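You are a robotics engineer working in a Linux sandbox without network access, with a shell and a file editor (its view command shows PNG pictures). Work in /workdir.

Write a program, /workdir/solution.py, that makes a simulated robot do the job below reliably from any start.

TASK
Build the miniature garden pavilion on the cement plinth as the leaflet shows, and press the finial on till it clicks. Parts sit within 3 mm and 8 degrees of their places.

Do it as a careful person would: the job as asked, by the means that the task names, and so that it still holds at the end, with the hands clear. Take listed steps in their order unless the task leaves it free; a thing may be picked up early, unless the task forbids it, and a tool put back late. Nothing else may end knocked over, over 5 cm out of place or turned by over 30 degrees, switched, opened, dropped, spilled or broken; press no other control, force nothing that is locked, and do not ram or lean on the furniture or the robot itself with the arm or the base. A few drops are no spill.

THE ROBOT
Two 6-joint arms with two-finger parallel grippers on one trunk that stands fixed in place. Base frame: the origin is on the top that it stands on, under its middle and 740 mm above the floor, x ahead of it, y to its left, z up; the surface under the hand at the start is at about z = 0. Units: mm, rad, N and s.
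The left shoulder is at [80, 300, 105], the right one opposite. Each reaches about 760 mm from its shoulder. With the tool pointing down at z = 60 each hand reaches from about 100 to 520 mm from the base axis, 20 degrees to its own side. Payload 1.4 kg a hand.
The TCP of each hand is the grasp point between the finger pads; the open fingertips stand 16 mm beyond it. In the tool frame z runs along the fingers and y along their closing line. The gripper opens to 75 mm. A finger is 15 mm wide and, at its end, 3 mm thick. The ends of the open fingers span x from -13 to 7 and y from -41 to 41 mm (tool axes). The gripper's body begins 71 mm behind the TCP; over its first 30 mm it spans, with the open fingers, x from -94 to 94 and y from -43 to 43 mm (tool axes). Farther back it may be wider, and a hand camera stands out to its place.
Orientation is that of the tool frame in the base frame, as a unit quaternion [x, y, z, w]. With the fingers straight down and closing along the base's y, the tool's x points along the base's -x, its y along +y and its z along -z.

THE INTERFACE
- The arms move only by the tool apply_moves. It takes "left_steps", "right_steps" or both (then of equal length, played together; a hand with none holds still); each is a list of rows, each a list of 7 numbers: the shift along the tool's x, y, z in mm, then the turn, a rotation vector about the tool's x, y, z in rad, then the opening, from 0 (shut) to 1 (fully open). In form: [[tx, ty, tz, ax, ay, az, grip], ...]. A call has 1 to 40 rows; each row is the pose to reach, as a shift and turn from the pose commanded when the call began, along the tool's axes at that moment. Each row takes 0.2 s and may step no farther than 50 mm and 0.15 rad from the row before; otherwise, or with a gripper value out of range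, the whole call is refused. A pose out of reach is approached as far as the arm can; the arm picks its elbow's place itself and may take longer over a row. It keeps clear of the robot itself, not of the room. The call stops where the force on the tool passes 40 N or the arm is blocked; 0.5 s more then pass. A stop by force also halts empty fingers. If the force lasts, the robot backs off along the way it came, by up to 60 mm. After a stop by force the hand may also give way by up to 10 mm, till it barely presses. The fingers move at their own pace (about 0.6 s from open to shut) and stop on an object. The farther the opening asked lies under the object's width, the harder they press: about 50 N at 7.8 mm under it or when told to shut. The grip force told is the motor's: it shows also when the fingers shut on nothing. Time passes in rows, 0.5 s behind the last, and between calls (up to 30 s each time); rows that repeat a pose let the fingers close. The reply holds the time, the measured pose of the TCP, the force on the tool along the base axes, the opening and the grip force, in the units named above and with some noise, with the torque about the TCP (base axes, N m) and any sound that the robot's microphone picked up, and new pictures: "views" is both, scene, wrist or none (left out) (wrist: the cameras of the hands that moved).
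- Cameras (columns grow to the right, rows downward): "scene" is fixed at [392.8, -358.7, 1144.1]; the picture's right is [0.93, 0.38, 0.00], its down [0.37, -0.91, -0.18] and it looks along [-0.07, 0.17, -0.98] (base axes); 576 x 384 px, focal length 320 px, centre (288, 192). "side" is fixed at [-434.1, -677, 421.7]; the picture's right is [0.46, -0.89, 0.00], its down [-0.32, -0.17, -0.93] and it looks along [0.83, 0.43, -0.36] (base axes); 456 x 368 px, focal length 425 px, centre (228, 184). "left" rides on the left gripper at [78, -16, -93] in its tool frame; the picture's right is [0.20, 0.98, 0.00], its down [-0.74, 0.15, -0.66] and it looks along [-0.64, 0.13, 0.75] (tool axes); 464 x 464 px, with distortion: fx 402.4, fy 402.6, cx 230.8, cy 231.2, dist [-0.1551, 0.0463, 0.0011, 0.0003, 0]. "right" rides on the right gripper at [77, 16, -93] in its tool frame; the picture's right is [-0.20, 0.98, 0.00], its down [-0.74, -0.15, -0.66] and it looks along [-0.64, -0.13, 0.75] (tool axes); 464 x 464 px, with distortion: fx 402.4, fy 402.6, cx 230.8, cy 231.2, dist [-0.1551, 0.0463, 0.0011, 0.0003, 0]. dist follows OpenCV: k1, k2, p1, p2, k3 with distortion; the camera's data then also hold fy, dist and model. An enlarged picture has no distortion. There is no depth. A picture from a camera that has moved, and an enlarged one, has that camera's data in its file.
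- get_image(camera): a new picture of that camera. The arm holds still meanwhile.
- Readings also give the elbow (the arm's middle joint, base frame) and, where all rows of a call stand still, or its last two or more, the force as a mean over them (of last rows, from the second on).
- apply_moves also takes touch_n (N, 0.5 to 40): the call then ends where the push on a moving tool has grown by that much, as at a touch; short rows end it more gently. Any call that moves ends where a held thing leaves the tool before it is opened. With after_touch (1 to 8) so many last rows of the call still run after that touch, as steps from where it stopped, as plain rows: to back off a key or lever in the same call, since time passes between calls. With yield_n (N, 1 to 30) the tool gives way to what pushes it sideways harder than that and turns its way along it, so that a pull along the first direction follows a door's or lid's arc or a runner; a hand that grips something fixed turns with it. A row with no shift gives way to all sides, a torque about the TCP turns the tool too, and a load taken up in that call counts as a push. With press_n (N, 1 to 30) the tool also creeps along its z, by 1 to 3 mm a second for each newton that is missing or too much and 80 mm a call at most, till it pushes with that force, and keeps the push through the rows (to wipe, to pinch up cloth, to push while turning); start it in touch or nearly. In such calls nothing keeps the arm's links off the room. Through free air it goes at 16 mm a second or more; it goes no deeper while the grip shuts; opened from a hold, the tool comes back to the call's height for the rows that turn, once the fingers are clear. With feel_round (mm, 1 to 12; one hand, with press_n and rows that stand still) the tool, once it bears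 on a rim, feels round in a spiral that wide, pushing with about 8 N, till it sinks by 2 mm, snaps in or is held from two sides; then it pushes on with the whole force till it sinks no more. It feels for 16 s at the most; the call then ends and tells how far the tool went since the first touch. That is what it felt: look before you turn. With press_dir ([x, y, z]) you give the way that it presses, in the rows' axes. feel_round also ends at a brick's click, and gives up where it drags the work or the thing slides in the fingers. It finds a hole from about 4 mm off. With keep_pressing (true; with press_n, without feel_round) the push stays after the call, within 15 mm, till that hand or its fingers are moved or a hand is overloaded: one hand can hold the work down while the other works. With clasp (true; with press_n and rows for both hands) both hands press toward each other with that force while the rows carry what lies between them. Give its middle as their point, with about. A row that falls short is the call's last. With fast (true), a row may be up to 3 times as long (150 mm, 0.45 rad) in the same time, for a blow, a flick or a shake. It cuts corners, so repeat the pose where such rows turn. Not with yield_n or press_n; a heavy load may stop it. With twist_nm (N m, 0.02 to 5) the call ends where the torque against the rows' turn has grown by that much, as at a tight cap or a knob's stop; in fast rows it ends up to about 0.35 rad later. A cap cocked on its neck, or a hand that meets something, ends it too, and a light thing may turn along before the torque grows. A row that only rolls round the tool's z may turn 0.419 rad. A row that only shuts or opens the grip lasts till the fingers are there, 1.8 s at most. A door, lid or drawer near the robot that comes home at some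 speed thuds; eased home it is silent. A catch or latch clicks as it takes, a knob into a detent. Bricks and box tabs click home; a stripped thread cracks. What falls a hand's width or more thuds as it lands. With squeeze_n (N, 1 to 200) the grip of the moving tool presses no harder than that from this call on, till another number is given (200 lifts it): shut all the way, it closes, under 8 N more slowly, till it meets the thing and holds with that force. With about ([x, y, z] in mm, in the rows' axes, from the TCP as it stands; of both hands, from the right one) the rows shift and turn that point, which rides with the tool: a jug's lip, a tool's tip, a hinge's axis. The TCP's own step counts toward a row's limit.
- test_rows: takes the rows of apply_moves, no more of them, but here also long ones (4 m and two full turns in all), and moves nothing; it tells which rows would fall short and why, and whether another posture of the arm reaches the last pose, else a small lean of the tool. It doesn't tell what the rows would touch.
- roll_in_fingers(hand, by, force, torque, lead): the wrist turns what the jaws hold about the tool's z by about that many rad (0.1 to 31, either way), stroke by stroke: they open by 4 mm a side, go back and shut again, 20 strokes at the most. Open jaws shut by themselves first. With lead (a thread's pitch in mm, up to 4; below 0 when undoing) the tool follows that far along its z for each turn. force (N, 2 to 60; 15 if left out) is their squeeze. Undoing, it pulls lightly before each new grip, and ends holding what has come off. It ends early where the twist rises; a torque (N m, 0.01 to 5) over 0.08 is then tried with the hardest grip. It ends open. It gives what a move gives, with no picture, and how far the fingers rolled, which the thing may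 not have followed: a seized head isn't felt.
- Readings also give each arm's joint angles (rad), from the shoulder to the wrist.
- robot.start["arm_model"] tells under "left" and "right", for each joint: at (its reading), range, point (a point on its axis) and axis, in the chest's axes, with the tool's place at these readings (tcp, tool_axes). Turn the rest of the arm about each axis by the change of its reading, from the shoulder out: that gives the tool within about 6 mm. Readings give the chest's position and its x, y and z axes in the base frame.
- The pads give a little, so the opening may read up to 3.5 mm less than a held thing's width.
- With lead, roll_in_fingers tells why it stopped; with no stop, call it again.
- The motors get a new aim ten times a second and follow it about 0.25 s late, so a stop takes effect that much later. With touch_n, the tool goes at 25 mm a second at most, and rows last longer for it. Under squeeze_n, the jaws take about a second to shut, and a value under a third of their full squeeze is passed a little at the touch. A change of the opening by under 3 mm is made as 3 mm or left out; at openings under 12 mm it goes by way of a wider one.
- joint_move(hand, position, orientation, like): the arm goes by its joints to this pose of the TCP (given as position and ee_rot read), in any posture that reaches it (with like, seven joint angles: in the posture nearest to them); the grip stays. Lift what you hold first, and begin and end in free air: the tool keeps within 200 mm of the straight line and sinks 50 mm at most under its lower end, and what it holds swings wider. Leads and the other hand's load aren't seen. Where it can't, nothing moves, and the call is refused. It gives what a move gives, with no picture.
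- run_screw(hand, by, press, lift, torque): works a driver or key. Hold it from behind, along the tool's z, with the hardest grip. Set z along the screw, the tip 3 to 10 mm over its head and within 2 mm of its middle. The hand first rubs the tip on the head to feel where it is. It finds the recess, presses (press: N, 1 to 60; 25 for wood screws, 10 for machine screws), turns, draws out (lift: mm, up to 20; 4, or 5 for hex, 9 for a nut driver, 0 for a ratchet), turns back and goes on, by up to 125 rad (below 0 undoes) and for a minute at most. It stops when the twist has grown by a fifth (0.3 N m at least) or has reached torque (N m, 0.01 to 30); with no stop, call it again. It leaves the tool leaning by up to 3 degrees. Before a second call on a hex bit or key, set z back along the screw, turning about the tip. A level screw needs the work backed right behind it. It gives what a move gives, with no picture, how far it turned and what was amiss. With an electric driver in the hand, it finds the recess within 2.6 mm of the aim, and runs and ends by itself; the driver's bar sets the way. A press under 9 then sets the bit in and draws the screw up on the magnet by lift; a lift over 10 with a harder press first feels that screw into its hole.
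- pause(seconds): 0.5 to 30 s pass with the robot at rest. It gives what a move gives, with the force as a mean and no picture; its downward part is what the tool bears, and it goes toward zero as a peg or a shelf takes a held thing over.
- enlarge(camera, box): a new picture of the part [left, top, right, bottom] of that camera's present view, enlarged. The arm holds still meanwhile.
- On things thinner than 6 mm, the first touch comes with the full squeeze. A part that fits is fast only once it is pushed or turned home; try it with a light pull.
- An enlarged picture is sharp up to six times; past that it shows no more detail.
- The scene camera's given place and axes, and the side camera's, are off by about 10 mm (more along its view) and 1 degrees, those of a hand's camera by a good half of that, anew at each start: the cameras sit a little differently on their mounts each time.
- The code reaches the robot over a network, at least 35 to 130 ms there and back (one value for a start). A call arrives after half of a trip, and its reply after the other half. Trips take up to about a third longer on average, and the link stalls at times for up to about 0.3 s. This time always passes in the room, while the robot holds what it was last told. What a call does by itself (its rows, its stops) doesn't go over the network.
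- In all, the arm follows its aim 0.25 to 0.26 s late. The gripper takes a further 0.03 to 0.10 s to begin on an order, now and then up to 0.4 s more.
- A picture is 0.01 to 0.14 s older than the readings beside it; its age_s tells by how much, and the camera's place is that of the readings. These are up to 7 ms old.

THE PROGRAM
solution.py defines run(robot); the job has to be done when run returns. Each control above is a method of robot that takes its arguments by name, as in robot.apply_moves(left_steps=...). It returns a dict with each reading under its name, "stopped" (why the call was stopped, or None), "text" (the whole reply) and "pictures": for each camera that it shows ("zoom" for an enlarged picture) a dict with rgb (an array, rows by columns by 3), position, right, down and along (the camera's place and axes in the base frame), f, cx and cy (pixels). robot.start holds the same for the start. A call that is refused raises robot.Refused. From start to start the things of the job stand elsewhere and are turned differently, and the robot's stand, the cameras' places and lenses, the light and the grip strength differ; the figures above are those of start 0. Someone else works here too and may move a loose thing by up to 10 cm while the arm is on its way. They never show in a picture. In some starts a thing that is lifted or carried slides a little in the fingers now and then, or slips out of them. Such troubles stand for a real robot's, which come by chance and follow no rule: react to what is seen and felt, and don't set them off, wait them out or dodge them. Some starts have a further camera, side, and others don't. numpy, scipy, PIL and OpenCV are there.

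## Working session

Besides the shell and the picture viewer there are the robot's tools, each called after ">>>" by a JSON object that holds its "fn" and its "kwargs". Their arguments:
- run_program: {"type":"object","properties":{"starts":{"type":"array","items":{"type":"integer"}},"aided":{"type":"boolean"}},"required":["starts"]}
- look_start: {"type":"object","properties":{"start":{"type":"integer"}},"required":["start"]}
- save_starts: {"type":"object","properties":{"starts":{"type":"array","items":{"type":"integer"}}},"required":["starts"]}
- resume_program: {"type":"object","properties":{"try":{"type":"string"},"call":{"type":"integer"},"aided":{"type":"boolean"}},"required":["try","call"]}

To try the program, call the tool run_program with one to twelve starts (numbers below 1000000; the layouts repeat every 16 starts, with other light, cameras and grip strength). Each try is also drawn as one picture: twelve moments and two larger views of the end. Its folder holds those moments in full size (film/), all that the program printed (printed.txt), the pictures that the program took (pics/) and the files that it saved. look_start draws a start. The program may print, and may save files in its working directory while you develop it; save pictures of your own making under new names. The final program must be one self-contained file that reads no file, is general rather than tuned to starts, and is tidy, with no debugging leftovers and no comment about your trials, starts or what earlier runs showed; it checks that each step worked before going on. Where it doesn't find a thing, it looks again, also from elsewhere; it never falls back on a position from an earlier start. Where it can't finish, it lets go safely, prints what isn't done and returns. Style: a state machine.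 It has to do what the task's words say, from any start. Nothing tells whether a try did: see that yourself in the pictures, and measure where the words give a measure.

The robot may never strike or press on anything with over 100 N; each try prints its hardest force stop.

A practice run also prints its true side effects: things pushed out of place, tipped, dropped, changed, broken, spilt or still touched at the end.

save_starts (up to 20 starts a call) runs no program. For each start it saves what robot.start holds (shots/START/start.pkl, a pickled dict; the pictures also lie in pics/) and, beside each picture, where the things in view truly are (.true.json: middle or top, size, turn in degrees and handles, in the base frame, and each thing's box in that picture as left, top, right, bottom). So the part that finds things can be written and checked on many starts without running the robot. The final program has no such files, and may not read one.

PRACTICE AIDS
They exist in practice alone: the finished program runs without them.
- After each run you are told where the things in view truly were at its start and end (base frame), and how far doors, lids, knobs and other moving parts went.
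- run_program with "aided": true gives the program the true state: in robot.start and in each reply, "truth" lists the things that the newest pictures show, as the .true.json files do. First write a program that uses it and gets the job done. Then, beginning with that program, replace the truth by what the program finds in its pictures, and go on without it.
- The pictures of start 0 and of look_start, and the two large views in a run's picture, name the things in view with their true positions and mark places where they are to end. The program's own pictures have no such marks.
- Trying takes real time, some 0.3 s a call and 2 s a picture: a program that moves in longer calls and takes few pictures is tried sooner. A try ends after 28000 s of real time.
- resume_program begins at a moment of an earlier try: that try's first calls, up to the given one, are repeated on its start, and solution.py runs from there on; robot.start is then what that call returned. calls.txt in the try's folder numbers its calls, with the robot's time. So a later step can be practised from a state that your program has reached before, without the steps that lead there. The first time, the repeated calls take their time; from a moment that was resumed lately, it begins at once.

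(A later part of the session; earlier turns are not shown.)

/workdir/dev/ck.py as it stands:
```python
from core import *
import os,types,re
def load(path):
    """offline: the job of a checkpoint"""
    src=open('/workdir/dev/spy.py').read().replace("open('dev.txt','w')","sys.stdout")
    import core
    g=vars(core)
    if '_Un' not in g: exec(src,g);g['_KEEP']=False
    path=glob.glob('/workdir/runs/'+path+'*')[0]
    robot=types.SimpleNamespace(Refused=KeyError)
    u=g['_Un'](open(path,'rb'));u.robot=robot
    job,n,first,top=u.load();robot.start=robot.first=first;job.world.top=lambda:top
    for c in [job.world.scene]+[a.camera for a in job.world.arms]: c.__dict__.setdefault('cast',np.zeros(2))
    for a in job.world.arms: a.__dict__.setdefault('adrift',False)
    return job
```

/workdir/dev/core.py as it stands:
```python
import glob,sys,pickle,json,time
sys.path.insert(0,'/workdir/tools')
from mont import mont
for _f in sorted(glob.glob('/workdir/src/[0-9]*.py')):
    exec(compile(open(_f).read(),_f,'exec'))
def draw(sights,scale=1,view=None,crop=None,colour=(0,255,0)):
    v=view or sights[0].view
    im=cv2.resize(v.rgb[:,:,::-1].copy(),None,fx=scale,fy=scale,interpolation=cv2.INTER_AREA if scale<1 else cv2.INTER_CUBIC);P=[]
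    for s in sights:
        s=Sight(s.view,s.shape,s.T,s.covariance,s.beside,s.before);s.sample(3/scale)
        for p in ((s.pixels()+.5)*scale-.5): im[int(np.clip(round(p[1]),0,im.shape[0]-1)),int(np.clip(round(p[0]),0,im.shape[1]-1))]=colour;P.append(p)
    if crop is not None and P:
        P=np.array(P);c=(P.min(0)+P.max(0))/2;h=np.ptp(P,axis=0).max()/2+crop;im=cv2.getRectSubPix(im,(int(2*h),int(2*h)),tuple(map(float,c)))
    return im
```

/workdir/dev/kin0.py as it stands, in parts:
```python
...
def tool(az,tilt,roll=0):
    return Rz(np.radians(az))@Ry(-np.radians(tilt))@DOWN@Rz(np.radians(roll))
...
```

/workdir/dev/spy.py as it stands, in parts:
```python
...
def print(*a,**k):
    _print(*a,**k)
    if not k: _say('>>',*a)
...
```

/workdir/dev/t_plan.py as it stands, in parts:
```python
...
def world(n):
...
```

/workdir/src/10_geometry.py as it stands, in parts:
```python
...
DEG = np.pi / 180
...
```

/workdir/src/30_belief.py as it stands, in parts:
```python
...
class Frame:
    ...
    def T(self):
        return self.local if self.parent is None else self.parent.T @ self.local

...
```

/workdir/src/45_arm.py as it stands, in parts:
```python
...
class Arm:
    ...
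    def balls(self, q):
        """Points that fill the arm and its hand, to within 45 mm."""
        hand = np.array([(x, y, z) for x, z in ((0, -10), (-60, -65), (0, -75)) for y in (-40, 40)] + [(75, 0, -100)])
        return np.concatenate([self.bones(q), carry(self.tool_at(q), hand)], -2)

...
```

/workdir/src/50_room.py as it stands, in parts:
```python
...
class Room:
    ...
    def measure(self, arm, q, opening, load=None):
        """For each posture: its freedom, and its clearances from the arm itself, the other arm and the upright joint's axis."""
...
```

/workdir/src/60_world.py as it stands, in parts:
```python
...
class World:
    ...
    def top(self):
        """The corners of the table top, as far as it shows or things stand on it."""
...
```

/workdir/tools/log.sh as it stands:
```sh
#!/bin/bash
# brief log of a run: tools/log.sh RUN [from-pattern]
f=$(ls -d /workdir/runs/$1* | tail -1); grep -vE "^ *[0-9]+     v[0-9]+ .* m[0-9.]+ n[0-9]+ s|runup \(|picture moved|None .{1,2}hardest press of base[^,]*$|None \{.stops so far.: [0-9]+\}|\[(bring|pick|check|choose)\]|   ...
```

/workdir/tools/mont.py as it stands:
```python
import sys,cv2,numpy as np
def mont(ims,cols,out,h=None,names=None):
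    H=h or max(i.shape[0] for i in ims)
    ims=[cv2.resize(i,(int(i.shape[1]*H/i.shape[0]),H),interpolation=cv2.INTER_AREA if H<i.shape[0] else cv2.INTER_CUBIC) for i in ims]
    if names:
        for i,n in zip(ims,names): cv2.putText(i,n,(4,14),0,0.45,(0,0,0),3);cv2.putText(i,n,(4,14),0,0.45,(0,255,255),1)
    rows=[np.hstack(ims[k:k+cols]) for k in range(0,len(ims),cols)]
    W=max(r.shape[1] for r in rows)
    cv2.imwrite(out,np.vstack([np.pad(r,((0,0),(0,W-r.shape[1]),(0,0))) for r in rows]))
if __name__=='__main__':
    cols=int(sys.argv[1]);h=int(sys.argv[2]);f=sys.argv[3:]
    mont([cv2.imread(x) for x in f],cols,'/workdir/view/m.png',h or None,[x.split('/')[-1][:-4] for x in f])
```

>>> {"fn": "run_program", "kwargs": {"starts": [96,98,101,102,103,104,105,106]}}

```text
start 96: the program ran to its end; ended at 106 s after 68 calls; force stops 0; side effects: none; picture: runs/041_start96/film.png
truly, at the start (base frame, mm): cement plinth middle [510.0, -194.0, 15.0], turned -82.0 degrees; step block middle [376.0, -632.0, 10.0], turned 25.0 degrees; miniature table middle [354.0, -449.0, 19.0], turned 28.0 degrees; drum stool middle [397.0, -544.0, 13.0], turned -108.0 degrees; drum stool middle [521.0, -589.0, 13.0], turned 21.0 degrees; grooved post middle [255.0, 179.0, 56.0], turned -117.0 degrees; grooved post middle [227.0, 126.0, 56.0], turned -117.0 degrees; grooved post middle [200.0, 73.0, 56.0], turned -117.0 degrees; grooved post middle [172.0, 19.0, 56.0], turned -117.0 degrees; low railing middle [283.0, 125.0, 22.0], turned -117.0 degrees; low railing middle [232.0, 27.0, 22.0], turned -117.0 degrees; lattice screen middle [295.0, 57.0, 41.0], turned -117.0 degrees; beam frame middle [262.0, -192.0, 6.0], turned 44.0 degrees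; large roof middle [589.0, -449.0, 32.0], turned -143.0 degrees; small roof middle [125.0, -453.0, 25.0], turned 103.0 degrees; finial middle [319.0, -377.0, 7.0], turned -143.0 degrees
truly, at the end (base frame, mm): cement plinth middle [510.0, -194.0, 15.0], turned -82.0 degrees; step block middle [376.0, -632.0, 10.0], turned 25.0 degrees; miniature table middle [354.0, -449.0, 19.0], turned 28.0 degrees; drum stool middle [397.0, -544.0, 13.0], turned -108.0 degrees; drum stool middle [521.0, -589.0, 13.0], turned 21.0 degrees; grooved post middle [255.0, 179.0, 56.0], turned -117.0 degrees; grooved post middle [227.0, 126.0, 56.0], turned -117.0 degrees; grooved post middle [200.0, 73.0, 56.0], turned -117.0 degrees; grooved post middle [172.0, 19.0, 56.0], turned -117.0 degrees; low railing middle [283.0, 125.0, 22.0], turned -117.0 degrees; low railing middle [232.0, 27.0, 22.0], turned -117.0 degrees; lattice screen middle [295.0, 57.0, 41.0], turned -117.0 degrees; beam frame middle [262.0, -192.0, 6.0], turned 44.0 degrees; large roof middle [589.0, -449.0, 32.0], turned -143.0 degrees; small roof middle [125.0, -453.0, 25.0], turned 103.0 degrees; finial middle [319.0, -377.0, 7.0], turned -143.0 degrees
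calibrate: there is no free way for the left arm
survey: there is no free way for the left arm
survey: there is no free way for the left arm
survey: there is no free way for the left arm
survey: there is no free way for the left arm
survey: there is no free way for the left arm
survey: there is no free way for the left arm
survey: there is no free way for the left arm
survey: there is no free way for the left arm
survey: there is no free way for the left arm
survey: there is no free way for the left arm
survey: there is no free way for the left arm
survey: there is no free way for the left arm
put_away: there is no free way for the left arm
put_away: there is no free way for the left arm
put_away: there is no free way for the left arm
put_away: there is no free way for the left arm
put_away: there is no free way for the left arm
put_away: there is no free way for the left arm
Not put in place: step block, drum stool, drum stool, miniature table, grooved post, grooved post, grooved post, grooved post, lattice screen, low railing, low railing, beam frame, large roof, small roof, finial

start 98: the program ran to its end; ended at 1328 s after 917 calls; force stops 0; side effects: none; picture: runs/041_start98/film.png
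truly, at the start (base frame, mm): cement plinth middle [370.0, -185.0, 15.0], turned -95.0 degrees; step block middle [106.0, -116.0, 10.0], turned -173.0 degrees; miniature table middle [214.0, -366.0, 19.0], turned -117.0 degrees; drum stool middle [218.0, -241.0, 13.0], turned 117.0 degrees; drum stool middle [476.0, -627.0, 13.0], turned -148.0 degrees; grooved post middle [259.0, 132.0, 56.0], turned -92.0 degrees; grooved post middle [257.0, 72.0, 56.0], turned -92.0 degrees; grooved post middle [256.0, 12.0, 56.0], turned -92.0 degrees; grooved post middle [254.0, -48.0, 56.0], turned -92.0 degrees; low railing middle [308.0, 96.0, 22.0], turned -92.0 degrees; low railing middle [305.0, -14.0, 22.0], turned -92.0 degrees; lattice screen middle [348.0, 40.0, 41.0], turned -92.0 degrees; beam frame middle [456.0, 96.0, 6.0], turned 168.0 degrees; large roof middle [592.0, -422.0, 32.0], turned 15.0 degrees; small roof middle [321.0, -388.0, 25.0], turned -162.0 degrees; finial middle [90.0, -554.0, 7.0], turned 118.0 degrees
truly, at the end (base frame, mm): cement plinth middle [370.0, -185.0, 15.0], turned -95.0 degrees; step block middle [298.0, -178.0, 17.0], turned -95.0 degrees; miniature table middle [389.0, -186.0, 37.0], turned -40.0 degrees; drum stool middle [373.0, -156.0, 31.0], turned -149.0 degrees; grooved post middle [331.0, -231.0, 68.0], turned 175.0 degrees; grooved post middle [430.0, -240.0, 68.0], turned 175.0 degrees; grooved post middle [439.0, -140.0, 68.0], turned 175.0 degrees; low railing middle [380.0, -235.0, 46.0], turned 175.0 degrees; lattice screen middle [435.0, -190.0, 65.0], turned -95.0 degrees; beam frame middle [385.0, -185.0, 116.0], turned 175.0 degrees; large roof middle [386.0, -185.0, 146.0], turned -5.0 degrees; small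 roof middle [386.0, -185.0, 196.0], turned 175.0 degrees; finial middle [386.0, -185.0, 225.0], turned 141.0 degrees
The step block is in its place.
The drum stool is in its place.
pick: the drum stool is not where it was
The drum stool is in its place.
The miniature table is in its place.
The grooved post is in its place.
The grooved post is in its place.
The grooved post is in its place.
The grooved post is in its place.
The lattice screen is in its place.
The low railing is in its place.
The low railing is in its place.
The beam frame is in its place.
The large roof is in its place.
The small roof is in its place.
The finial is in its place.
The pavilion is built, and the finial has clicked on.

start 101: the program ran to its end; ended at 1258 s after 1009 calls; force stops 0; side effects: none; picture: runs/041_start101/film.png
truly, at the start (base frame, mm): cement plinth middle [216.0, -103.0, 15.0], turned 172.0 degrees; step block middle [195.0, -351.0, 10.0], turned 146.0 degrees; miniature table middle [260.0, -264.0, 19.0], turned -37.0 degrees; drum stool middle [551.0, -329.0, 13.0], turned -70.0 degrees; drum stool middle [438.0, -425.0, 13.0], turned -128.0 degrees; grooved post middle [154.0, 224.0, 56.0], turned -64.0 degrees; grooved post middle [180.0, 170.0, 56.0], turned -64.0 degrees; grooved post middle [206.0, 116.0, 56.0], turned -64.0 degrees; grooved post middle [232.0, 62.0, 56.0], turned -64.0 degrees; low railing middle [214.0, 214.0, 22.0], turned -64.0 degrees; low railing middle [262.0, 115.0, 22.0], turned -64.0 degrees; lattice screen middle [276.0, 183.0, 41.0], turned -64.0 degrees; beam frame middle [435.0, 146.0, 6.0], turned -112.0 degrees; large roof middle [439.0, -175.0, 32.0], turned -69.0 degrees; small roof middle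 [269.0, -477.0, 25.0], turned -56.0 degrees; finial middle [302.0, -353.0, 7.0], turned 49.0 degrees
truly, at the end (base frame, mm): cement plinth middle [216.0, -103.0, 15.0], turned 172.0 degrees; step block middle [226.0, -31.0, 17.0], turned 172.0 degrees; miniature table middle [213.0, -122.0, 37.0], turned -7.0 degrees; drum stool middle [187.0, -101.0, 31.0], turned -67.0 degrees; grooved post middle [172.0, -61.0, 68.0], turned -99.0 degrees; grooved post middle [271.0, -75.0, 68.0], turned -98.0 degrees; grooved post middle [257.0, -174.0, 68.0], turned 172.0 degrees; grooved post middle [158.0, -160.0, 68.0], turned -98.0 degrees; low railing middle [164.0, -111.0, 46.0], turned -99.0 degrees; low railing middle [263.0, -125.0, 46.0], turned -98.0 degrees; lattice screen middle [207.0, -167.0, 65.0], turned 172.0 degrees; beam frame middle [215.0, -118.0, 116.0], turned 172.0 degrees; large roof middle [216.0, -117.0, 146.0], turned -8.0 degrees; small roof middle [216.0, -117.0, 196.0], turned 82.0 degrees; finial middle [216.0, -117.0, 225.0], turned -123.0 degrees
The step block is in its place.
The drum stool is in its place.
The drum stool is in its place.
The miniature table is in its place.
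The grooved post is in its place.
The grooved post is in its place.
The grooved post is in its place.
The grooved post is in its place.
The lattice screen is in its place.
The low railing is in its place.
The low railing is in its place.
The beam frame is in its place.
The large roof is in its place.
The small roof is in its place.
The finial is in its place.
The pavilion is built, and the finial has clicked on.

start 102: the program ran to its end; ended at 817 s after 709 calls; force stops 0; side effects: none; picture: runs/041_start102/film.png
truly, at the start (base frame, mm): cement plinth middle [309.0, -80.0, 15.0], turned -5.0 degrees; step block middle [544.0, -131.0, 10.0], turned 65.0 degrees; miniature table middle [337.0, -460.0, 19.0], turned 96.0 degrees; drum stool middle [456.0, -112.0, 13.0], turned 112.0 degrees; drum stool middle [369.0, -560.0, 13.0], turned 109.0 degrees; grooved post middle [222.0, 251.0, 56.0], turned -87.0 degrees; grooved post middle [226.0, 191.0, 56.0], turned -87.0 degrees; grooved post middle [229.0, 131.0, 56.0], turned -87.0 degrees; grooved post middle [232.0, 72.0, 56.0], turned -87.0 degrees; low railing middle [274.0, 219.0, 22.0], turned -87.0 degrees; low railing middle [280.0, 109.0, 22.0], turned -87.0 degrees; lattice screen middle [319.0, 166.0, 41.0], turned -87.0 degrees; beam frame middle [439.0, 123.0, 6.0], turned -166.0 degrees; large roof middle [391.0, -327.0, 32.0], turned -101.0 degrees; small roof middle [143.0, -430.0, 25.0], turned -110.0 degrees; finial middle [531.0, -416.0, 7.0], turned 61.0 degrees
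truly, at the end (base frame, mm): cement plinth middle [309.0, -80.0, 15.0], turned -5.0 degrees; step block middle [302.0, -152.0, 17.0], turned -5.0 degrees; miniature table middle [310.0, -60.0, 37.0], turned 159.0 degrees; drum stool middle [280.0, -76.0, 31.0], turned 147.0 degrees; drum stool middle [338.0, -81.0, 31.0], turned 164.0 degrees; grooved post middle [264.0, -11.0, 68.0], turned 174.0 degrees; grooved post middle [179.0, 237.0, 8.0], turned 168.0 degrees; grooved post middle [355.0, -119.0, 68.0], turned 176.0 degrees; grooved post middle [364.0, -20.0, 68.0], turned -5.0 degrees; low railing middle [275.0, 219.0, 22.0], turned -87.0 degrees; low railing middle [280.0, 109.0, 22.0], turned -87.0 degrees; lattice screen middle [320.0, 166.0, 41.0], turned -87.0 degrees; beam frame middle [439.0, 123.0, 6.0], turned -166.0 degrees; large roof middle [391.0, -327.0, 32.0], turned -101.0 degrees; small roof middle [143.0, -430.0, 25.0], turned -110.0 degrees; finial middle [531.0, -416.0, 7.0], turned 61.0 degrees
hover: the right arm was stopped: stopped in row 7 (right hand): the held thing left the tool; the commanded pose is now the measured one
The step block is in its place.
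The drum stool is in its place.
The drum stool is in its place.
The miniature table is in its place.
The grooved post is in its place.
The grooved post is in its place.
grasp: the left arm was stopped: stopped in row 13 (left hand): the held thing left the tool; the commanded pose is now the measured one
The grooved post is in its place.
choose: neither hand can bring the grooved post to its place
choose: neither hand can bring the grooved post to its place
choose: neither hand can bring the grooved post to its place
choose: neither hand can bring the grooved post to its place
choose: neither hand can bring the grooved post to its place
choose: neither hand can bring the grooved post to its place
choose: neither hand can bring the grooved post to its place
Not put in place: grooved post, lattice screen, low railing, low railing, beam frame, large roof, small roof, finial

start 103: the program ran to its end; ended at 1383 s after 957 calls; force stops 0; side effects: none; picture: runs/041_start103/film.png
truly, at the start (base frame, mm): cement plinth middle [411.0, -75.0, 15.0], turned -96.0 degrees; step block middle [205.0, 16.0, 10.0], turned -164.0 degrees; miniature table middle [162.0, -341.0, 19.0], turned 64.0 degrees; drum stool middle [325.0, -233.0, 13.0], turned 107.0 degrees; drum stool middle [439.0, -465.0, 13.0], turned 80.0 degrees; grooved post middle [200.0, 276.0, 56.0], turned -92.0 degrees; grooved post middle [198.0, 216.0, 56.0], turned -92.0 degrees; grooved post middle [196.0, 156.0, 56.0], turned -92.0 degrees; grooved post middle [194.0, 96.0, 56.0], turned -92.0 degrees; low railing middle [249.0, 240.0, 22.0], turned -92.0 degrees; low railing middle [245.0, 130.0, 22.0], turned -92.0 degrees; lattice screen middle [289.0, 183.0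, 41.0], turned -92.0 degrees; beam frame middle [425.0, 212.0, 6.0], turned 122.0 degrees; large roof middle [372.0, -346.0, 32.0], turned -96.0 degrees; small roof middle [313.0, -522.0, 25.0], turned -118.0 degrees; finial middle [550.0, -195.0, 7.0], turned -75.0 degrees
truly, at the end (base frame, mm): cement plinth middle [411.0, -75.0, 15.0], turned -96.0 degrees; step block middle [339.0, -67.0, 17.0], turned -97.0 degrees; drum stool middle [414.0, -46.0, 31.0], turned 130.0 degrees; grooved post middle [371.0, -121.0, 68.0], turned 174.0 degrees; grooved post middle [481.0, -32.0, 68.0], turned 174.0 degrees; low railing middle [421.0, -126.0, 46.0], turned 174.0 degrees; lattice screen middle [475.0, -81.0, 65.0], turned -96.0 degrees; beam frame middle [426.0, -77.0, 116.0], turned 84.0 degrees; large roof middle [427.0, -77.0, 146.0], turned -96.0 degrees; small roof middle [427.0, -77.0, 196.0], turned -6.0 degrees; finial middle [427.0, -77.0, 225.0], turned -168.0 degrees
The step block is in its place.
The drum stool is in its place.
The drum stool is in its place.
The miniature table is in its place.
The grooved post is in its place.
The grooved post is in its place.
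The grooved post is in its place.
The grooved post is in its place.
The lattice screen is in its place.
The low railing is in its place.
The low railing is in its place.
The beam frame is in its place.
The large roof is in its place.
The small roof is in its place.
pick: the finial is not where it was
The finial is in its place.
The pavilion is built, and the finial has clicked on.

start 104: the program ran to its end; ended at 1383 s after 983 calls; force stops 0; side effects: none; picture: runs/041_start104/film.png
truly, at the start (base frame, mm): cement plinth middle [402.0, -193.0, 15.0], turned -175.0 degrees; step block middle [222.0, -165.0, 10.0], turned 115.0 degrees; miniature table middle [194.0, -375.0, 19.0], turned 17.0 degrees; drum stool middle [105.0, -503.0, 13.0], turned -144.0 degrees; drum stool middle [218.0, -551.0, 13.0], turned 16.0 degrees; grooved post middle [230.0, 162.0, 56.0], turned -95.0 degrees; grooved post middle [225.0, 102.0, 56.0], turned -95.0 degrees; grooved post middle [220.0, 43.0, 56.0], turned -95.0 degrees; grooved post middle [216.0, -17.0, 56.0], turned -95.0 degrees; low railing middle [277.0, 123.0, 22.0], turned -95.0 degrees; low railing middle [268.0, 14.0, 22.0], turned -95.0 degrees; lattice screen middle [314.0, 65.0, 41.0], turned -95.0 degrees; beam frame middle [450.0, 113.0, 6.0], turned 153.0 degrees; large roof middle [604.0, -370.0, 32.0], turned 73.0 degrees; small roof middle [342.0, -549.0, 25.0], turned -36.0 degrees; finial middle [449.0, -332.0, 7.0], turned 75.0 degrees
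truly, at the end (base frame, mm): cement plinth middle [453.0, -148.0, 15.0], turned -177.0 degrees; step block middle [449.0, -77.0, 17.0], turned -177.0 degrees; miniature table middle [454.0, -168.0, 37.0], turned 106.0 degrees; drum stool middle [482.0, -148.0, 31.0], turned -16.0 degrees; drum stool middle [424.0, -151.0, 31.0], turned 104.0 degrees; grooved post middle [407.0, -216.0, 68.0], turned -177.0 degrees; grooved post middle [401.0, -116.0, 68.0], turned -177.0 degrees; grooved post middle [507.0, -210.0, 68.0], turned -177.0 degrees; grooved post middle [501.0, -110.0, 68.0], turned -177.0 degrees; low railing middle [404.0, -166.0, 46.0], turned -87.0 degrees; low railing middle [504.0, -161.0, 46.0], turned -87.0 degrees; lattice screen middle [457.0, -213.0, 65.0], turned -177.0 degrees; beam frame middle [454.0, -163.0, 116.0], turned -177.0 degrees; large roof middle [454.0, -163.0, 146.0], turned 94.0 degrees; small roof middle [454.0, -163.0, 196.0], turned 4.0 degrees; finial middle [454.0, -163.0, 225.0], turned -157.0 degrees
The step block is in its place.
The drum stool is in its place.
The drum stool is in its place.
The miniature table is in its place.
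The grooved post is in its place.
The grooved post is in its place.
The grooved post is in its place.
The grooved post is in its place.
The lattice screen is in its place.
The low railing is in its place.
The low railing is in its place.
The beam frame is in its place.
The large roof is in its place.
The small roof is in its place.
The finial is in its place.
The pavilion is built, and the finial has clicked on.

start 105: the program ran to its end; ended at 1276 s after 843 calls; force stops 0; side effects: none; picture: runs/041_start105/film.png
truly, at the start (base frame, mm): cement plinth middle [416.0, -223.0, 15.0], turned 85.0 degrees; step block middle [231.0, -293.0, 10.0], turned 1.0 degrees; miniature table middle [244.0, -209.0, 19.0], turned 102.0 degrees; drum stool middle [499.0, -475.0, 13.0], turned 4.0 degrees; drum stool middle [507.0, -550.0, 13.0], turned -53.0 degrees; grooved post middle [109.0, 77.0, 56.0], turned -58.0 degrees; grooved post middle [141.0, 26.0, 56.0], turned -58.0 degrees; grooved post middle [172.0, -25.0, 56.0], turned -58.0 degrees; grooved post middle [204.0, -76.0, 56.0], turned -58.0 degrees; low railing middle [170.0, 73.0, 22.0], turned -58.0 degrees; low railing middle [228.0, -20.0, 22.0], turned -58.0 degrees; lattice screen middle [234.0, 49.0, 41.0], turned -58.0 degrees; beam frame middle [424.0, -24.0, 6.0], turned -73.0 degrees; large roof middle [341.0, -474.0, 32.0], turned -16.0 degrees; small roof middle [177.0, -534.0, 25.0], turned 76.0 degrees; finial middle [613.0, -528.0, 7.0], turned -117.0 degrees
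truly, at the end (base frame, mm): cement plinth middle [416.0, -223.0, 15.0], turned 85.0 degrees; step block middle [488.0, -229.0, 17.0], turned 85.0 degrees; miniature table middle [397.0, -221.0, 37.0], turned 89.0 degrees; drum stool middle [413.0, -253.0, 31.0], turned 45.0 degrees; drum stool middle [417.0, -194.0, 31.0], turned -69.0 degrees; grooved post middle [347.0, -267.0, 68.0], turned 175.0 degrees; grooved post middle [356.0, -167.0, 68.0], turned 175.0 degrees; grooved post middle [447.0, -276.0, 68.0], turned -95.0 degrees; grooved post middle [456.0, -176.0, 68.0], turned -95.0 degrees; low railing middle [396.0, -271.0, 46.0], turned 175.0 degrees; low railing middle [405.0, -172.0, 46.0], turned 175.0 degrees; lattice screen middle [351.0, -217.0, 65.0], turned -95.0 degrees; large roof middle [401.0, -221.0, 146.0], turned -5.0 degrees; small roof middle [402.0, -220.0, 196.0], turned 175.0 degrees; finial middle [402.0, -220.0, 225.0], turned 143.0 degrees
The step block is in its place.
The drum stool is in its place.
The drum stool is in its place.
The miniature table is in its place.
The grooved post is in its place.
The grooved post is in its place.
The grooved post is in its place.
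The grooved post is in its place.
The lattice screen is in its place.
The low railing is in its place.
The low railing is in its place.
The beam frame is in its place.
The large roof is in its place.
The small roof is in its place.
The finial is in its place.
The pavilion is built, and the finial has clicked on.

start 106: the program ran to its end; ended at 1349 s after 1200 calls; force stops 0; side effects: none; picture: runs/041_start106/film.png
truly, at the start (base frame, mm): cement plinth middle [495.0, 204.0, 15.0], turned 179.0 degrees; step block middle [286.0, 204.0, 10.0], turned -126.0 degrees; miniature table middle [368.0, 269.0, 19.0], turned 80.0 degrees; drum stool middle [210.0, 125.0, 13.0], turned -75.0 degrees; drum stool middle [198.0, -138.0, 13.0], turned -96.0 degrees; grooved post middle [165.0, 543.0, 56.0], turned -97.0 degrees; grooved post middle [158.0, 483.0, 56.0], turned -97.0 degrees; grooved post middle [151.0, 424.0, 56.0], turned -97.0 degrees; grooved post middle [144.0, 364.0, 56.0], turned -97.0 degrees; low railing middle [211.0, 502.0, 22.0], turned -97.0 degrees; low railing middle [198.0, 393.0, 22.0], turned -97.0 degrees; lattice screen middle [246.0, 443.0, 41.0], turned -97.0 degrees; beam frame middle [369.0, 429.0, 6.0], turned -17.0 degrees; large roof middle [466.0, -31.0, 32.0], turned 32.0 degrees; small roof middle [122.0, 142.0, 25.0], turned -148.0 degrees; finial middle [310.0, 75.0, 7.0], turned -40.0 degrees
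truly, at the end (base frame, mm): cement plinth middle [457.0, 205.0, 15.0], turned -172.0 degrees; step block middle [448.0, 276.0, 17.0], turned -172.0 degrees; miniature table middle [460.0, 186.0, 37.0], turned 80.0 degrees; drum stool middle [429.0, 200.0, 31.0], turned -43.0 degrees; drum stool middle [487.0, 208.0, 31.0], turned -24.0 degrees; grooved post middle [516.0, 147.0, 68.0], turned -172.0 degrees; grooved post middle [502.0, 246.0, 68.0], turned -172.0 degrees; grooved post middle [417.0, 133.0, 68.0], turned -172.0 degrees; grooved post middle [403.0, 233.0, 68.0], turned 8.0 degrees; low railing middle [409.0, 183.0, 46.0], turned 98.0 degrees; low railing middle [509.0, 197.0, 46.0], turned 98.0 degrees; lattice screen middle [466.0, 141.0, 65.0], turned -172.0 degrees; beam frame middle [460.0, 190.0, 116.0], turned 8.0 degrees; large roof middle [460.0, 189.0, 146.0], turned 98.0 degrees; small roof middle [461.0, 189.0, 196.0], turned 8.0 degrees; finial middle [461.0, 189.0, 225.0], turned 177.0 degrees
The step block is in its place.
The drum stool is in its place.
The drum stool is in its place.
The miniature table is in its place.
The grooved post is in its place.
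The grooved post is in its place.
The grooved post is in its place.
The grooved post is in its place.
The lattice screen is in its place.
The low railing is in its place.
The low railing is in its place.
The beam frame is in its place.
The large roof is in its place.
The small roof is in its place.
The finial is in its place.
The pavilion is built, and the finial has clicked on.
```

```bash
cd /workdir; sed "s|  *| |g" runs/041_start96/dev.txt | cut -c1-150 | head -64; ls runs/041_start96/ck*
```

```text
 0 [fold_arms] t=0 call=0
 5 [survey] t=17 call=5
 15 v3 leaflet m0.74 n280 s8 (-1.9 7.8 18.4 1.6 -0.5 11.2)
 15 find leaflet True (566.7 192.4 132.5) yaw -109 lean 0
 16 v3 plinth m0.85 n334 s3 (1.6 10.8 -7.3 1.0 0.7 1.0)
 16 find plinth True (514.7 -189.1 15.0) yaw -81 lean 0
 16 v3 parts holder m0.84 n213 s1 (-0.4 3.7 -1.9 -0.3 -0.3 3.7)
 16 find parts holder True (251.6 79.4 9.0) yaw 64 lean 0
 17 v3 parts holder m0.84 n213 s0 (-0.1 0.2 -0.4 0.1 0.1 0.0)
 19 v3 large roof m0.74 n132 s3 (7.3 0.8 0.7 -0.3 -0.7 -7.1)
 19 find large roof True (591.9 -439.0 32.0) yaw -52 lean 0
 19 v3 beam frame m0.83 n228 s0 (0.5 -0.3 -0.2 -0.0 -0.1 -0.4)
 19 find beam frame True (263.3 -190.5 6.0) yaw -45 lean 0
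 19 find small roof False 
 21 v4 step block m0.87 n125 s1 (-0.7 0.8 0.5 -0.8 -0.1 -3.8)
 21 find step block True (385.1 -628.3 10.0) yaw 26 lean 0
 24 v6 miniature table m0.91 n89 s0 (0.3 -0.2 -0.2 -0.3 0.2 -0.6)
 24 find miniature table True (359.6 -445.7 18.5) yaw -9 lean 0
 26 v7 finial m0.56 n48 s2 (0.2 -1.9 0.1 -6.2 -0.1 -0.7)
 26 find finial True (323.1 -374.0 7.1) yaw -143 lean 97
 27 v8 drum stool m0.81 n55 s0 (-0.3 0.1 0.0 -0.0 0.6 0.2)
 27 find drum stool True (403.7 -539.2 12.5) yaw 9 lean 0
 28 v9 drum stool m0.82 n51 s0 (-0.1 0.1 -0.1 -0.2 0.5 0.1)
 28 find drum stool True (528.2 -582.6 12.5) yaw -6 lean 0
 39 v11 leaflet m0.87 n284 s15 (-8.5 2.8 1.2 0.0 0.3 2.7)
 39 v11 plinth m0.86 n334 s0 (0.1 0.3 -0.4 0.0 0.1 0.0)
 39 v11 parts holder m0.92 n189 s0 (-0.0 0.0 -0.0 0.0 0.1 0.0)
 39 v11 large roof m0.72 n130 s0 (-0.1 -0.1 0.3 -0.0 -0.1 -0.0)
 39 v11 beam frame m0.84 n227 s0 (-0.0 -0.0 0.1 -0.0 -0.0 -0.0)
 40 v11 drum stool m0.69 n19 s0 (0.0 0.0 -0.0 0.0 -0.0 -0.2)
 41 find small roof False 
 49 v13 leaflet m0.89 n284 s9 (-4.0 1.4 1.0 0.0 0.3 1.3)
 49 v13 plinth m0.87 n335 s0 (0.1 0.2 -0.2 0.0 0.0 0.0)
 49 v13 parts holder m0.92 n189 s0 (0.0 -0.0 0.0 0.0 0.0 0.0)
 50 v13 large roof m0.70 n52 s0 (-0.4 -0.1 0.1 -0.0 -0.0 0.0)
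 50 v13 beam frame m0.82 n227 s0 (-0.0 -0.0 0.0 -0.0 -0.0 0.0)
 50 v13 step block m0.63 n49 s0 (-0.0 0.1 0.0 -0.0 -0.0 0.1)
 50 v13 miniature table m0.83 n33 s0 (0.0 0.0 0.0 -0.0 0.0 0.4)
 50 v13 finial m0.49 n19 s0 (0.0 0.0 0.0 0.0 0.0 0.0)
 50 v13 drum stool m0.69 n20 s0 (0.1 -0.0 -0.0 0.0 -0.0 0.0)
 50 v13 drum stool m0.69 n19 s0 (-0.0 0.0 -0.0 0.0 -0.0 -0.1)
 51 v13 small roof m0.78 n53 s2 (-0.3 -1.1 -0.1 0.5 0.3 6.4)
 51 find small roof True (129.7 -455.3 24.5) yaw 14 lean 0
 51 [choose] t=50 call=47
 52 [calibrate] t=50 call=47
 55 >> calibrate: there is no free way for the left arm
 55 [recover] t=58 call=48
 57 [survey] t=63 call=50
 59 >> survey: there is no free way for the left arm
 59 [recover] t=66 call=51
 59 [survey] t=66 call=51
 62 >> survey: there is no free way for the left arm
 62 [recover] t=68 call=52
 62 [survey] t=68 call=52
 64 >> survey: there is no free way for the left arm
 64 [recover] t=70 call=53
 64 [survey] t=70 call=53
 66 >> survey: there is no free way for the left arm
 66 [recover] t=73 call=54
 66 [survey] t=73 call=54
 68 >> survey: there is no free way for the left arm
 68 [recover] t=75 call=55
 68 [survey] t=75 call=55
 70 >> survey: there is no free way for the left arm
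runs/041_start96/ck0000_fold_arms.pkl
runs/041_start96/ck0005_survey.pkl
runs/041_start96/ck0047_calibrate.pkl
runs/041_start96/ck0047_choose.pkl
runs/041_start96/ck0048_recover.pkl
runs/041_start96/ck0050_survey.pkl
runs/041_start96/ck0051_recover.pkl
runs/041_start96/ck0051_survey.pkl
runs/041_start96/ck0052_recover.pkl
runs/041_start96/ck0052_survey.pkl
runs/041_start96/ck0053_recover.pkl
runs/041_start96/ck0053_survey.pkl
runs/041_start96/ck0054_recover.pkl
runs/041_start96/ck0054_survey.pkl
runs/041_start96/ck0055_recover.pkl
runs/041_start96/ck0055_survey.pkl
runs/041_start96/ck0056_recover.pkl
runs/041_start96/ck0056_survey.pkl
runs/041_start96/ck0057_recover.pkl
runs/041_start96/ck0057_survey.pkl
runs/041_start96/ck0058_recover.pkl
runs/041_start96/ck0058_survey.pkl
runs/041_start96/ck0059_recover.pkl
runs/041_start96/ck0059_survey.pkl
runs/041_start96/ck0060_recover.pkl
runs/041_start96/ck0060_survey.pkl
runs/041_start96/ck0061_recover.pkl
runs/041_start96/ck0061_survey.pkl
runs/041_start96/ck0062_put_away.pkl
runs/041_start96/ck0062_recover.pkl
runs/041_start96/ck0063_put_away.pkl
runs/041_start96/ck0063_recover.pkl
runs/041_start96/ck0064_put_away.pkl
runs/041_start96/ck0064_recover.pkl
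runs/041_start96/ck0065_put_away.pkl
runs/041_start96/ck0065_recover.pkl
runs/041_start96/ck0066_put_away.pkl
runs/041_start96/ck0066_recover.pkl
runs/041_start96/ck0067_put_away.pkl
runs/041_start96/ck0067_recover.pkl
runs/041_start96/ck0068_report.pkl
```

View /workdir/runs/041_start96/film.png

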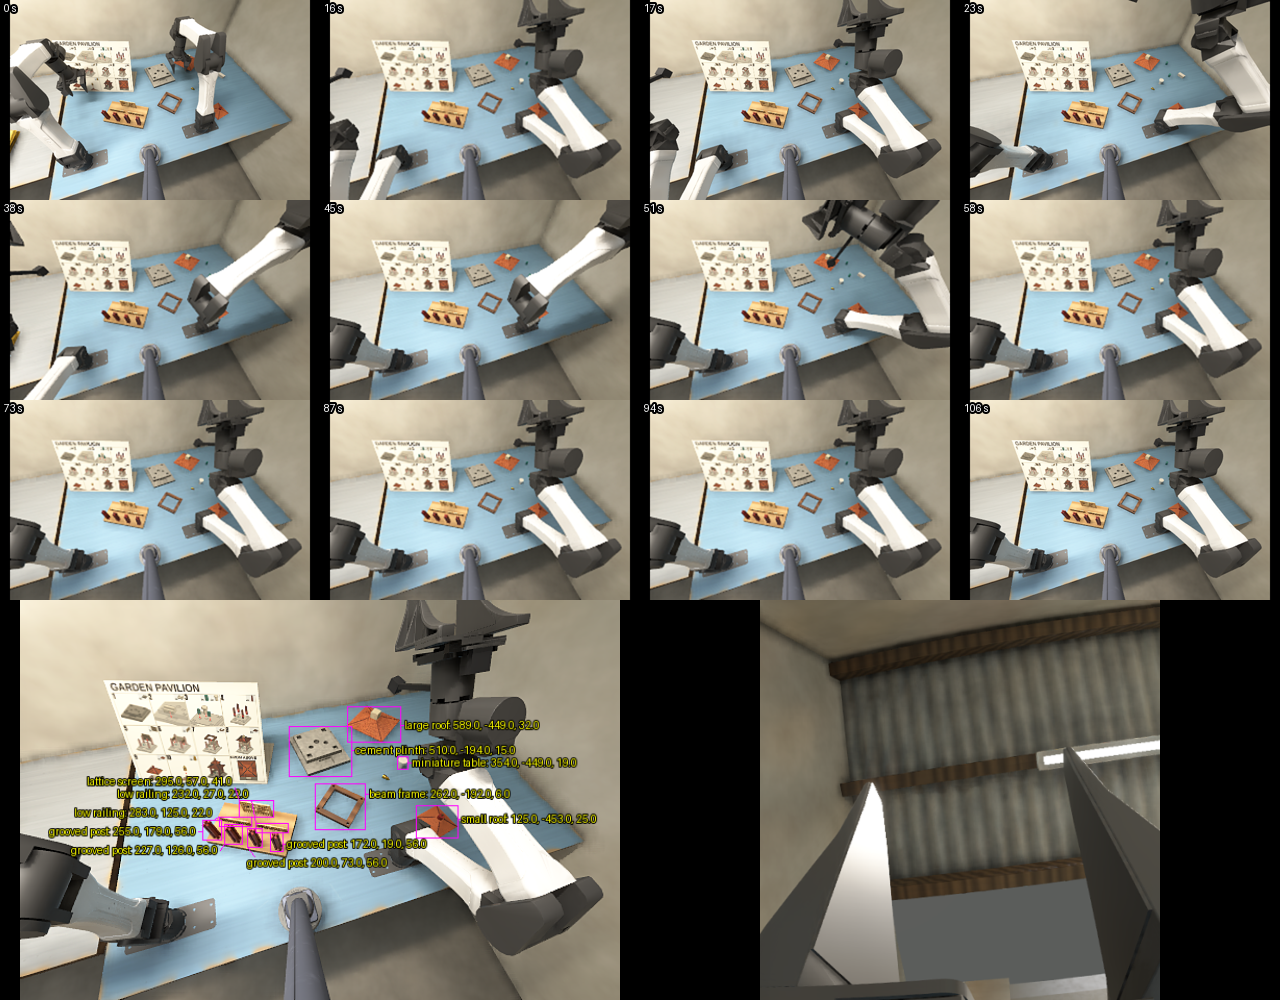

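```bash
cd /workdir/dev && cat > t_96.py <<'E'
from ck import *
j=load('041_start96/ck0048');w=j.world;a=w.arms[0]
print(w.top(),np.round(a.q/DEG),a.tool.T[:3,3])
room=w.room(a,now=True)
path=np.linspace(a.q,a.HOME,40)
print(room.measure(a,path,75)[0]);print(a.balls(a.q).max(0),a.balls(a.q).min(0))
print(load('041_start96/ck0005').world.top())
E
python3 t_96.py; cd ..; tools/log.sh 041_start102 "grasp: the left" 150 | head -40
```

```text
[[ -50. -840.]
 [ 750.  440.]] [-77. -11. 101. -60.  90.  -0.] [146.78506963 666.33409356 606.52719602]
[0 0 0 0 0 0 0 0 0 0 0 0 0 2 3 4 4 4 4 4 4 4 4 4 4 4 4 4 4 4 4 4 4 4 4 4 4
 4 4 4]
[184.48803595 678.89463661 598.35551265] [ 53.20586674 270.34353574 104.9       ]
[[-100. -820.]
 [ 890.  510.]]
 417 >> grasp: the left arm was stopped: stopped in row 13 (left hand): the held thing left the tool; the commanded pose is now the measured one
 417 [recover] t=602 call=539
 418 grip 0 0.0
 419 [trace] t=607 call=542
 425 find grooved post True (167.1 240.7 8.3) yaw 96 lean 90
 434 errand grooved post left tilt 10 hold (0.0 0.0 76.0) cost 7.9 drop 0 place (-50.0 50.0 18.0)
 441 around (0.5 -1.0 -0.8 0.2 0.0 0.3) runups 1
 442 grip 0 15.2
 462 watcher (-78 -404 -4) own (-10 93 115)
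 477 hover ->dip call=609 (0.3 1.0 4.1 0.4 -0.4 0.1) F(-0.4 -0.6 0.6) runups 4 aim (0.0 0.0)
 478 lean (-0.0 -0.0 -2.5) lag (0.4 1.5 0.6 -0.4 0.3 -0.4) tool (260.6 -0.6 115.9) F(-1.0 1.6 1.8)
 479 lean (-0.0 -0.0 -2.5) lag (0.4 2.0 1.1 -0.5 0.3 -0.4) tool (260.4 -0.8 115.4) F(-1.8 2.7 4.5)
 482 dip ->sink call=614 (0.4 0.0 -12.6 -0.9 1.2 -0.3) F(0.6 0.0 6.1) 
 486 sink ->release call=617 (0.4 0.3 -12.4 -0.1 0.3 -0.2) F(2.1 -3.1 4.1) 
 490 >> The grooved post is in its place.
 490 checked (0.0 0.0 0.0 0.0 0.0 0.0) at (259.9 -2.5 68.3)
 493 >> choose: neither hand can bring the grooved post to its place
 493 [recover] t=694 call=622
 493 [survey] t=694 call=622
 508 >> choose: neither hand can bring the grooved post to its place
 508 [recover] t=717 call=637
 508 [survey] t=717 call=637
 521 >> choose: neither hand can bring the grooved post to its place
 521 [recover] t=736 call=651
 521 [survey] t=736 call=651
 534 >> choose: neither hand can bring the grooved post to its place
 534 [recover] t=753 call=665
 534 [survey] t=753 call=665
 547 >> choose: neither hand can bring the grooved post to its place
 547 [recover] t=771 call=679
 547 [survey] t=771 call=679
 558 >> choose: neither hand can bring the grooved post to its place
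 558 [recover] t=788 call=693
 558 [survey] t=788 call=693
 570 >> choose: neither hand can bring the grooved post to its place
 570 [recover] t=806 call=707
 570 [put_away] t=806 call=707
 573 [report] t=817 call=709
 573 >> Not put in place: grooved post, lattice screen, low railing, low railing, beam frame, large roof, small roof, finial
 573 END 709 calls 14 tries
```

```bash
cd /workdir && for f in runs/*/dev.txt; do awk -v r=$(dirname $f | sed 's|runs/||') '/errand/{e=$3" "$4" "$5; n++} />> .*(left the tool|no longer in the fingers)/{print r, "errand#" n, e, $3, $4,$5,$6,$7,$8,$9,$10}' $f; done; echo; for d in runs/03[0-9]* runs/04*; do echo -n "$(basename $d | cut -c1-3,10-):$(grep -c 'is in its place' $d/printed.txt) "; done
```

```text
026_start42 errand#1 step block left hover: the left arm was stopped: stopped in
028_start13 errand#16 large roof right grasp: the right arm was stopped: stopped in
036_start65 errand#1 step block right bring: the right arm was stopped: stopped in
041_start102 errand#2 step block right hover: the right arm was stopped: stopped in
041_start102 errand#8 grooved post left grasp: the left arm was stopped: stopped in

03048:15 03054:15 03055:15 03056:15 03057:15 03062:7 0310:0 0330:0 03462:0 03542:0 03665:8 03666:15 03667:3 03678:0 03768:0 03769:0 03776:0 03779:0 03868:15 03869:15 03876:15 03879:15 03981:15 03983:15 03984:15 03994:15 04081:0 041101:15 041102:7 041103:15 041104:15 041105:15 041106:15 04196:0 04198:15 
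```

```bash
cd /workdir && sed -n '/grasp: the left/,/errand/p' runs/041_start102/dev.txt | grep -E "post|find" | sed "s|  *| |g" | head; n=$(sed -n '/grasp: the left/,/errand/p' runs/041_start102/dev.txt | grep -oE " v[0-9]+" | uniq | tr -d ' v'); python3 tools/mont.py 4 400 $(for k in $n; do printf "runs/041_start102/v%03d.jpg " $k; done | cut -d' ' -f1-4)
```

```text
 425 v172 grooved post m0.75 n163 s1 (-0.3 -1.1 0.5 -1.7 -0.4 -1.0)
 425 find grooved post True (167.1 240.7 8.3) yaw 96 lean 90
 427 v173 grooved post m0.71 n175 s1 (-0.0 0.1 0.1 0.0 -0.1 -0.4)
 429 v174 grooved post m0.80 n164 s0 (0.1 0.0 0.1 -0.0 0.0 -0.3)
 431 v175 grooved post m0.80 n180 s0 (-0.0 -0.1 -0.1 -0.0 -0.1 -0.2)
 434 errand grooved post left tilt 10 hold (0.0 0.0 76.0) cost 7.9 drop 0 place (-50.0 50.0 18.0)
```

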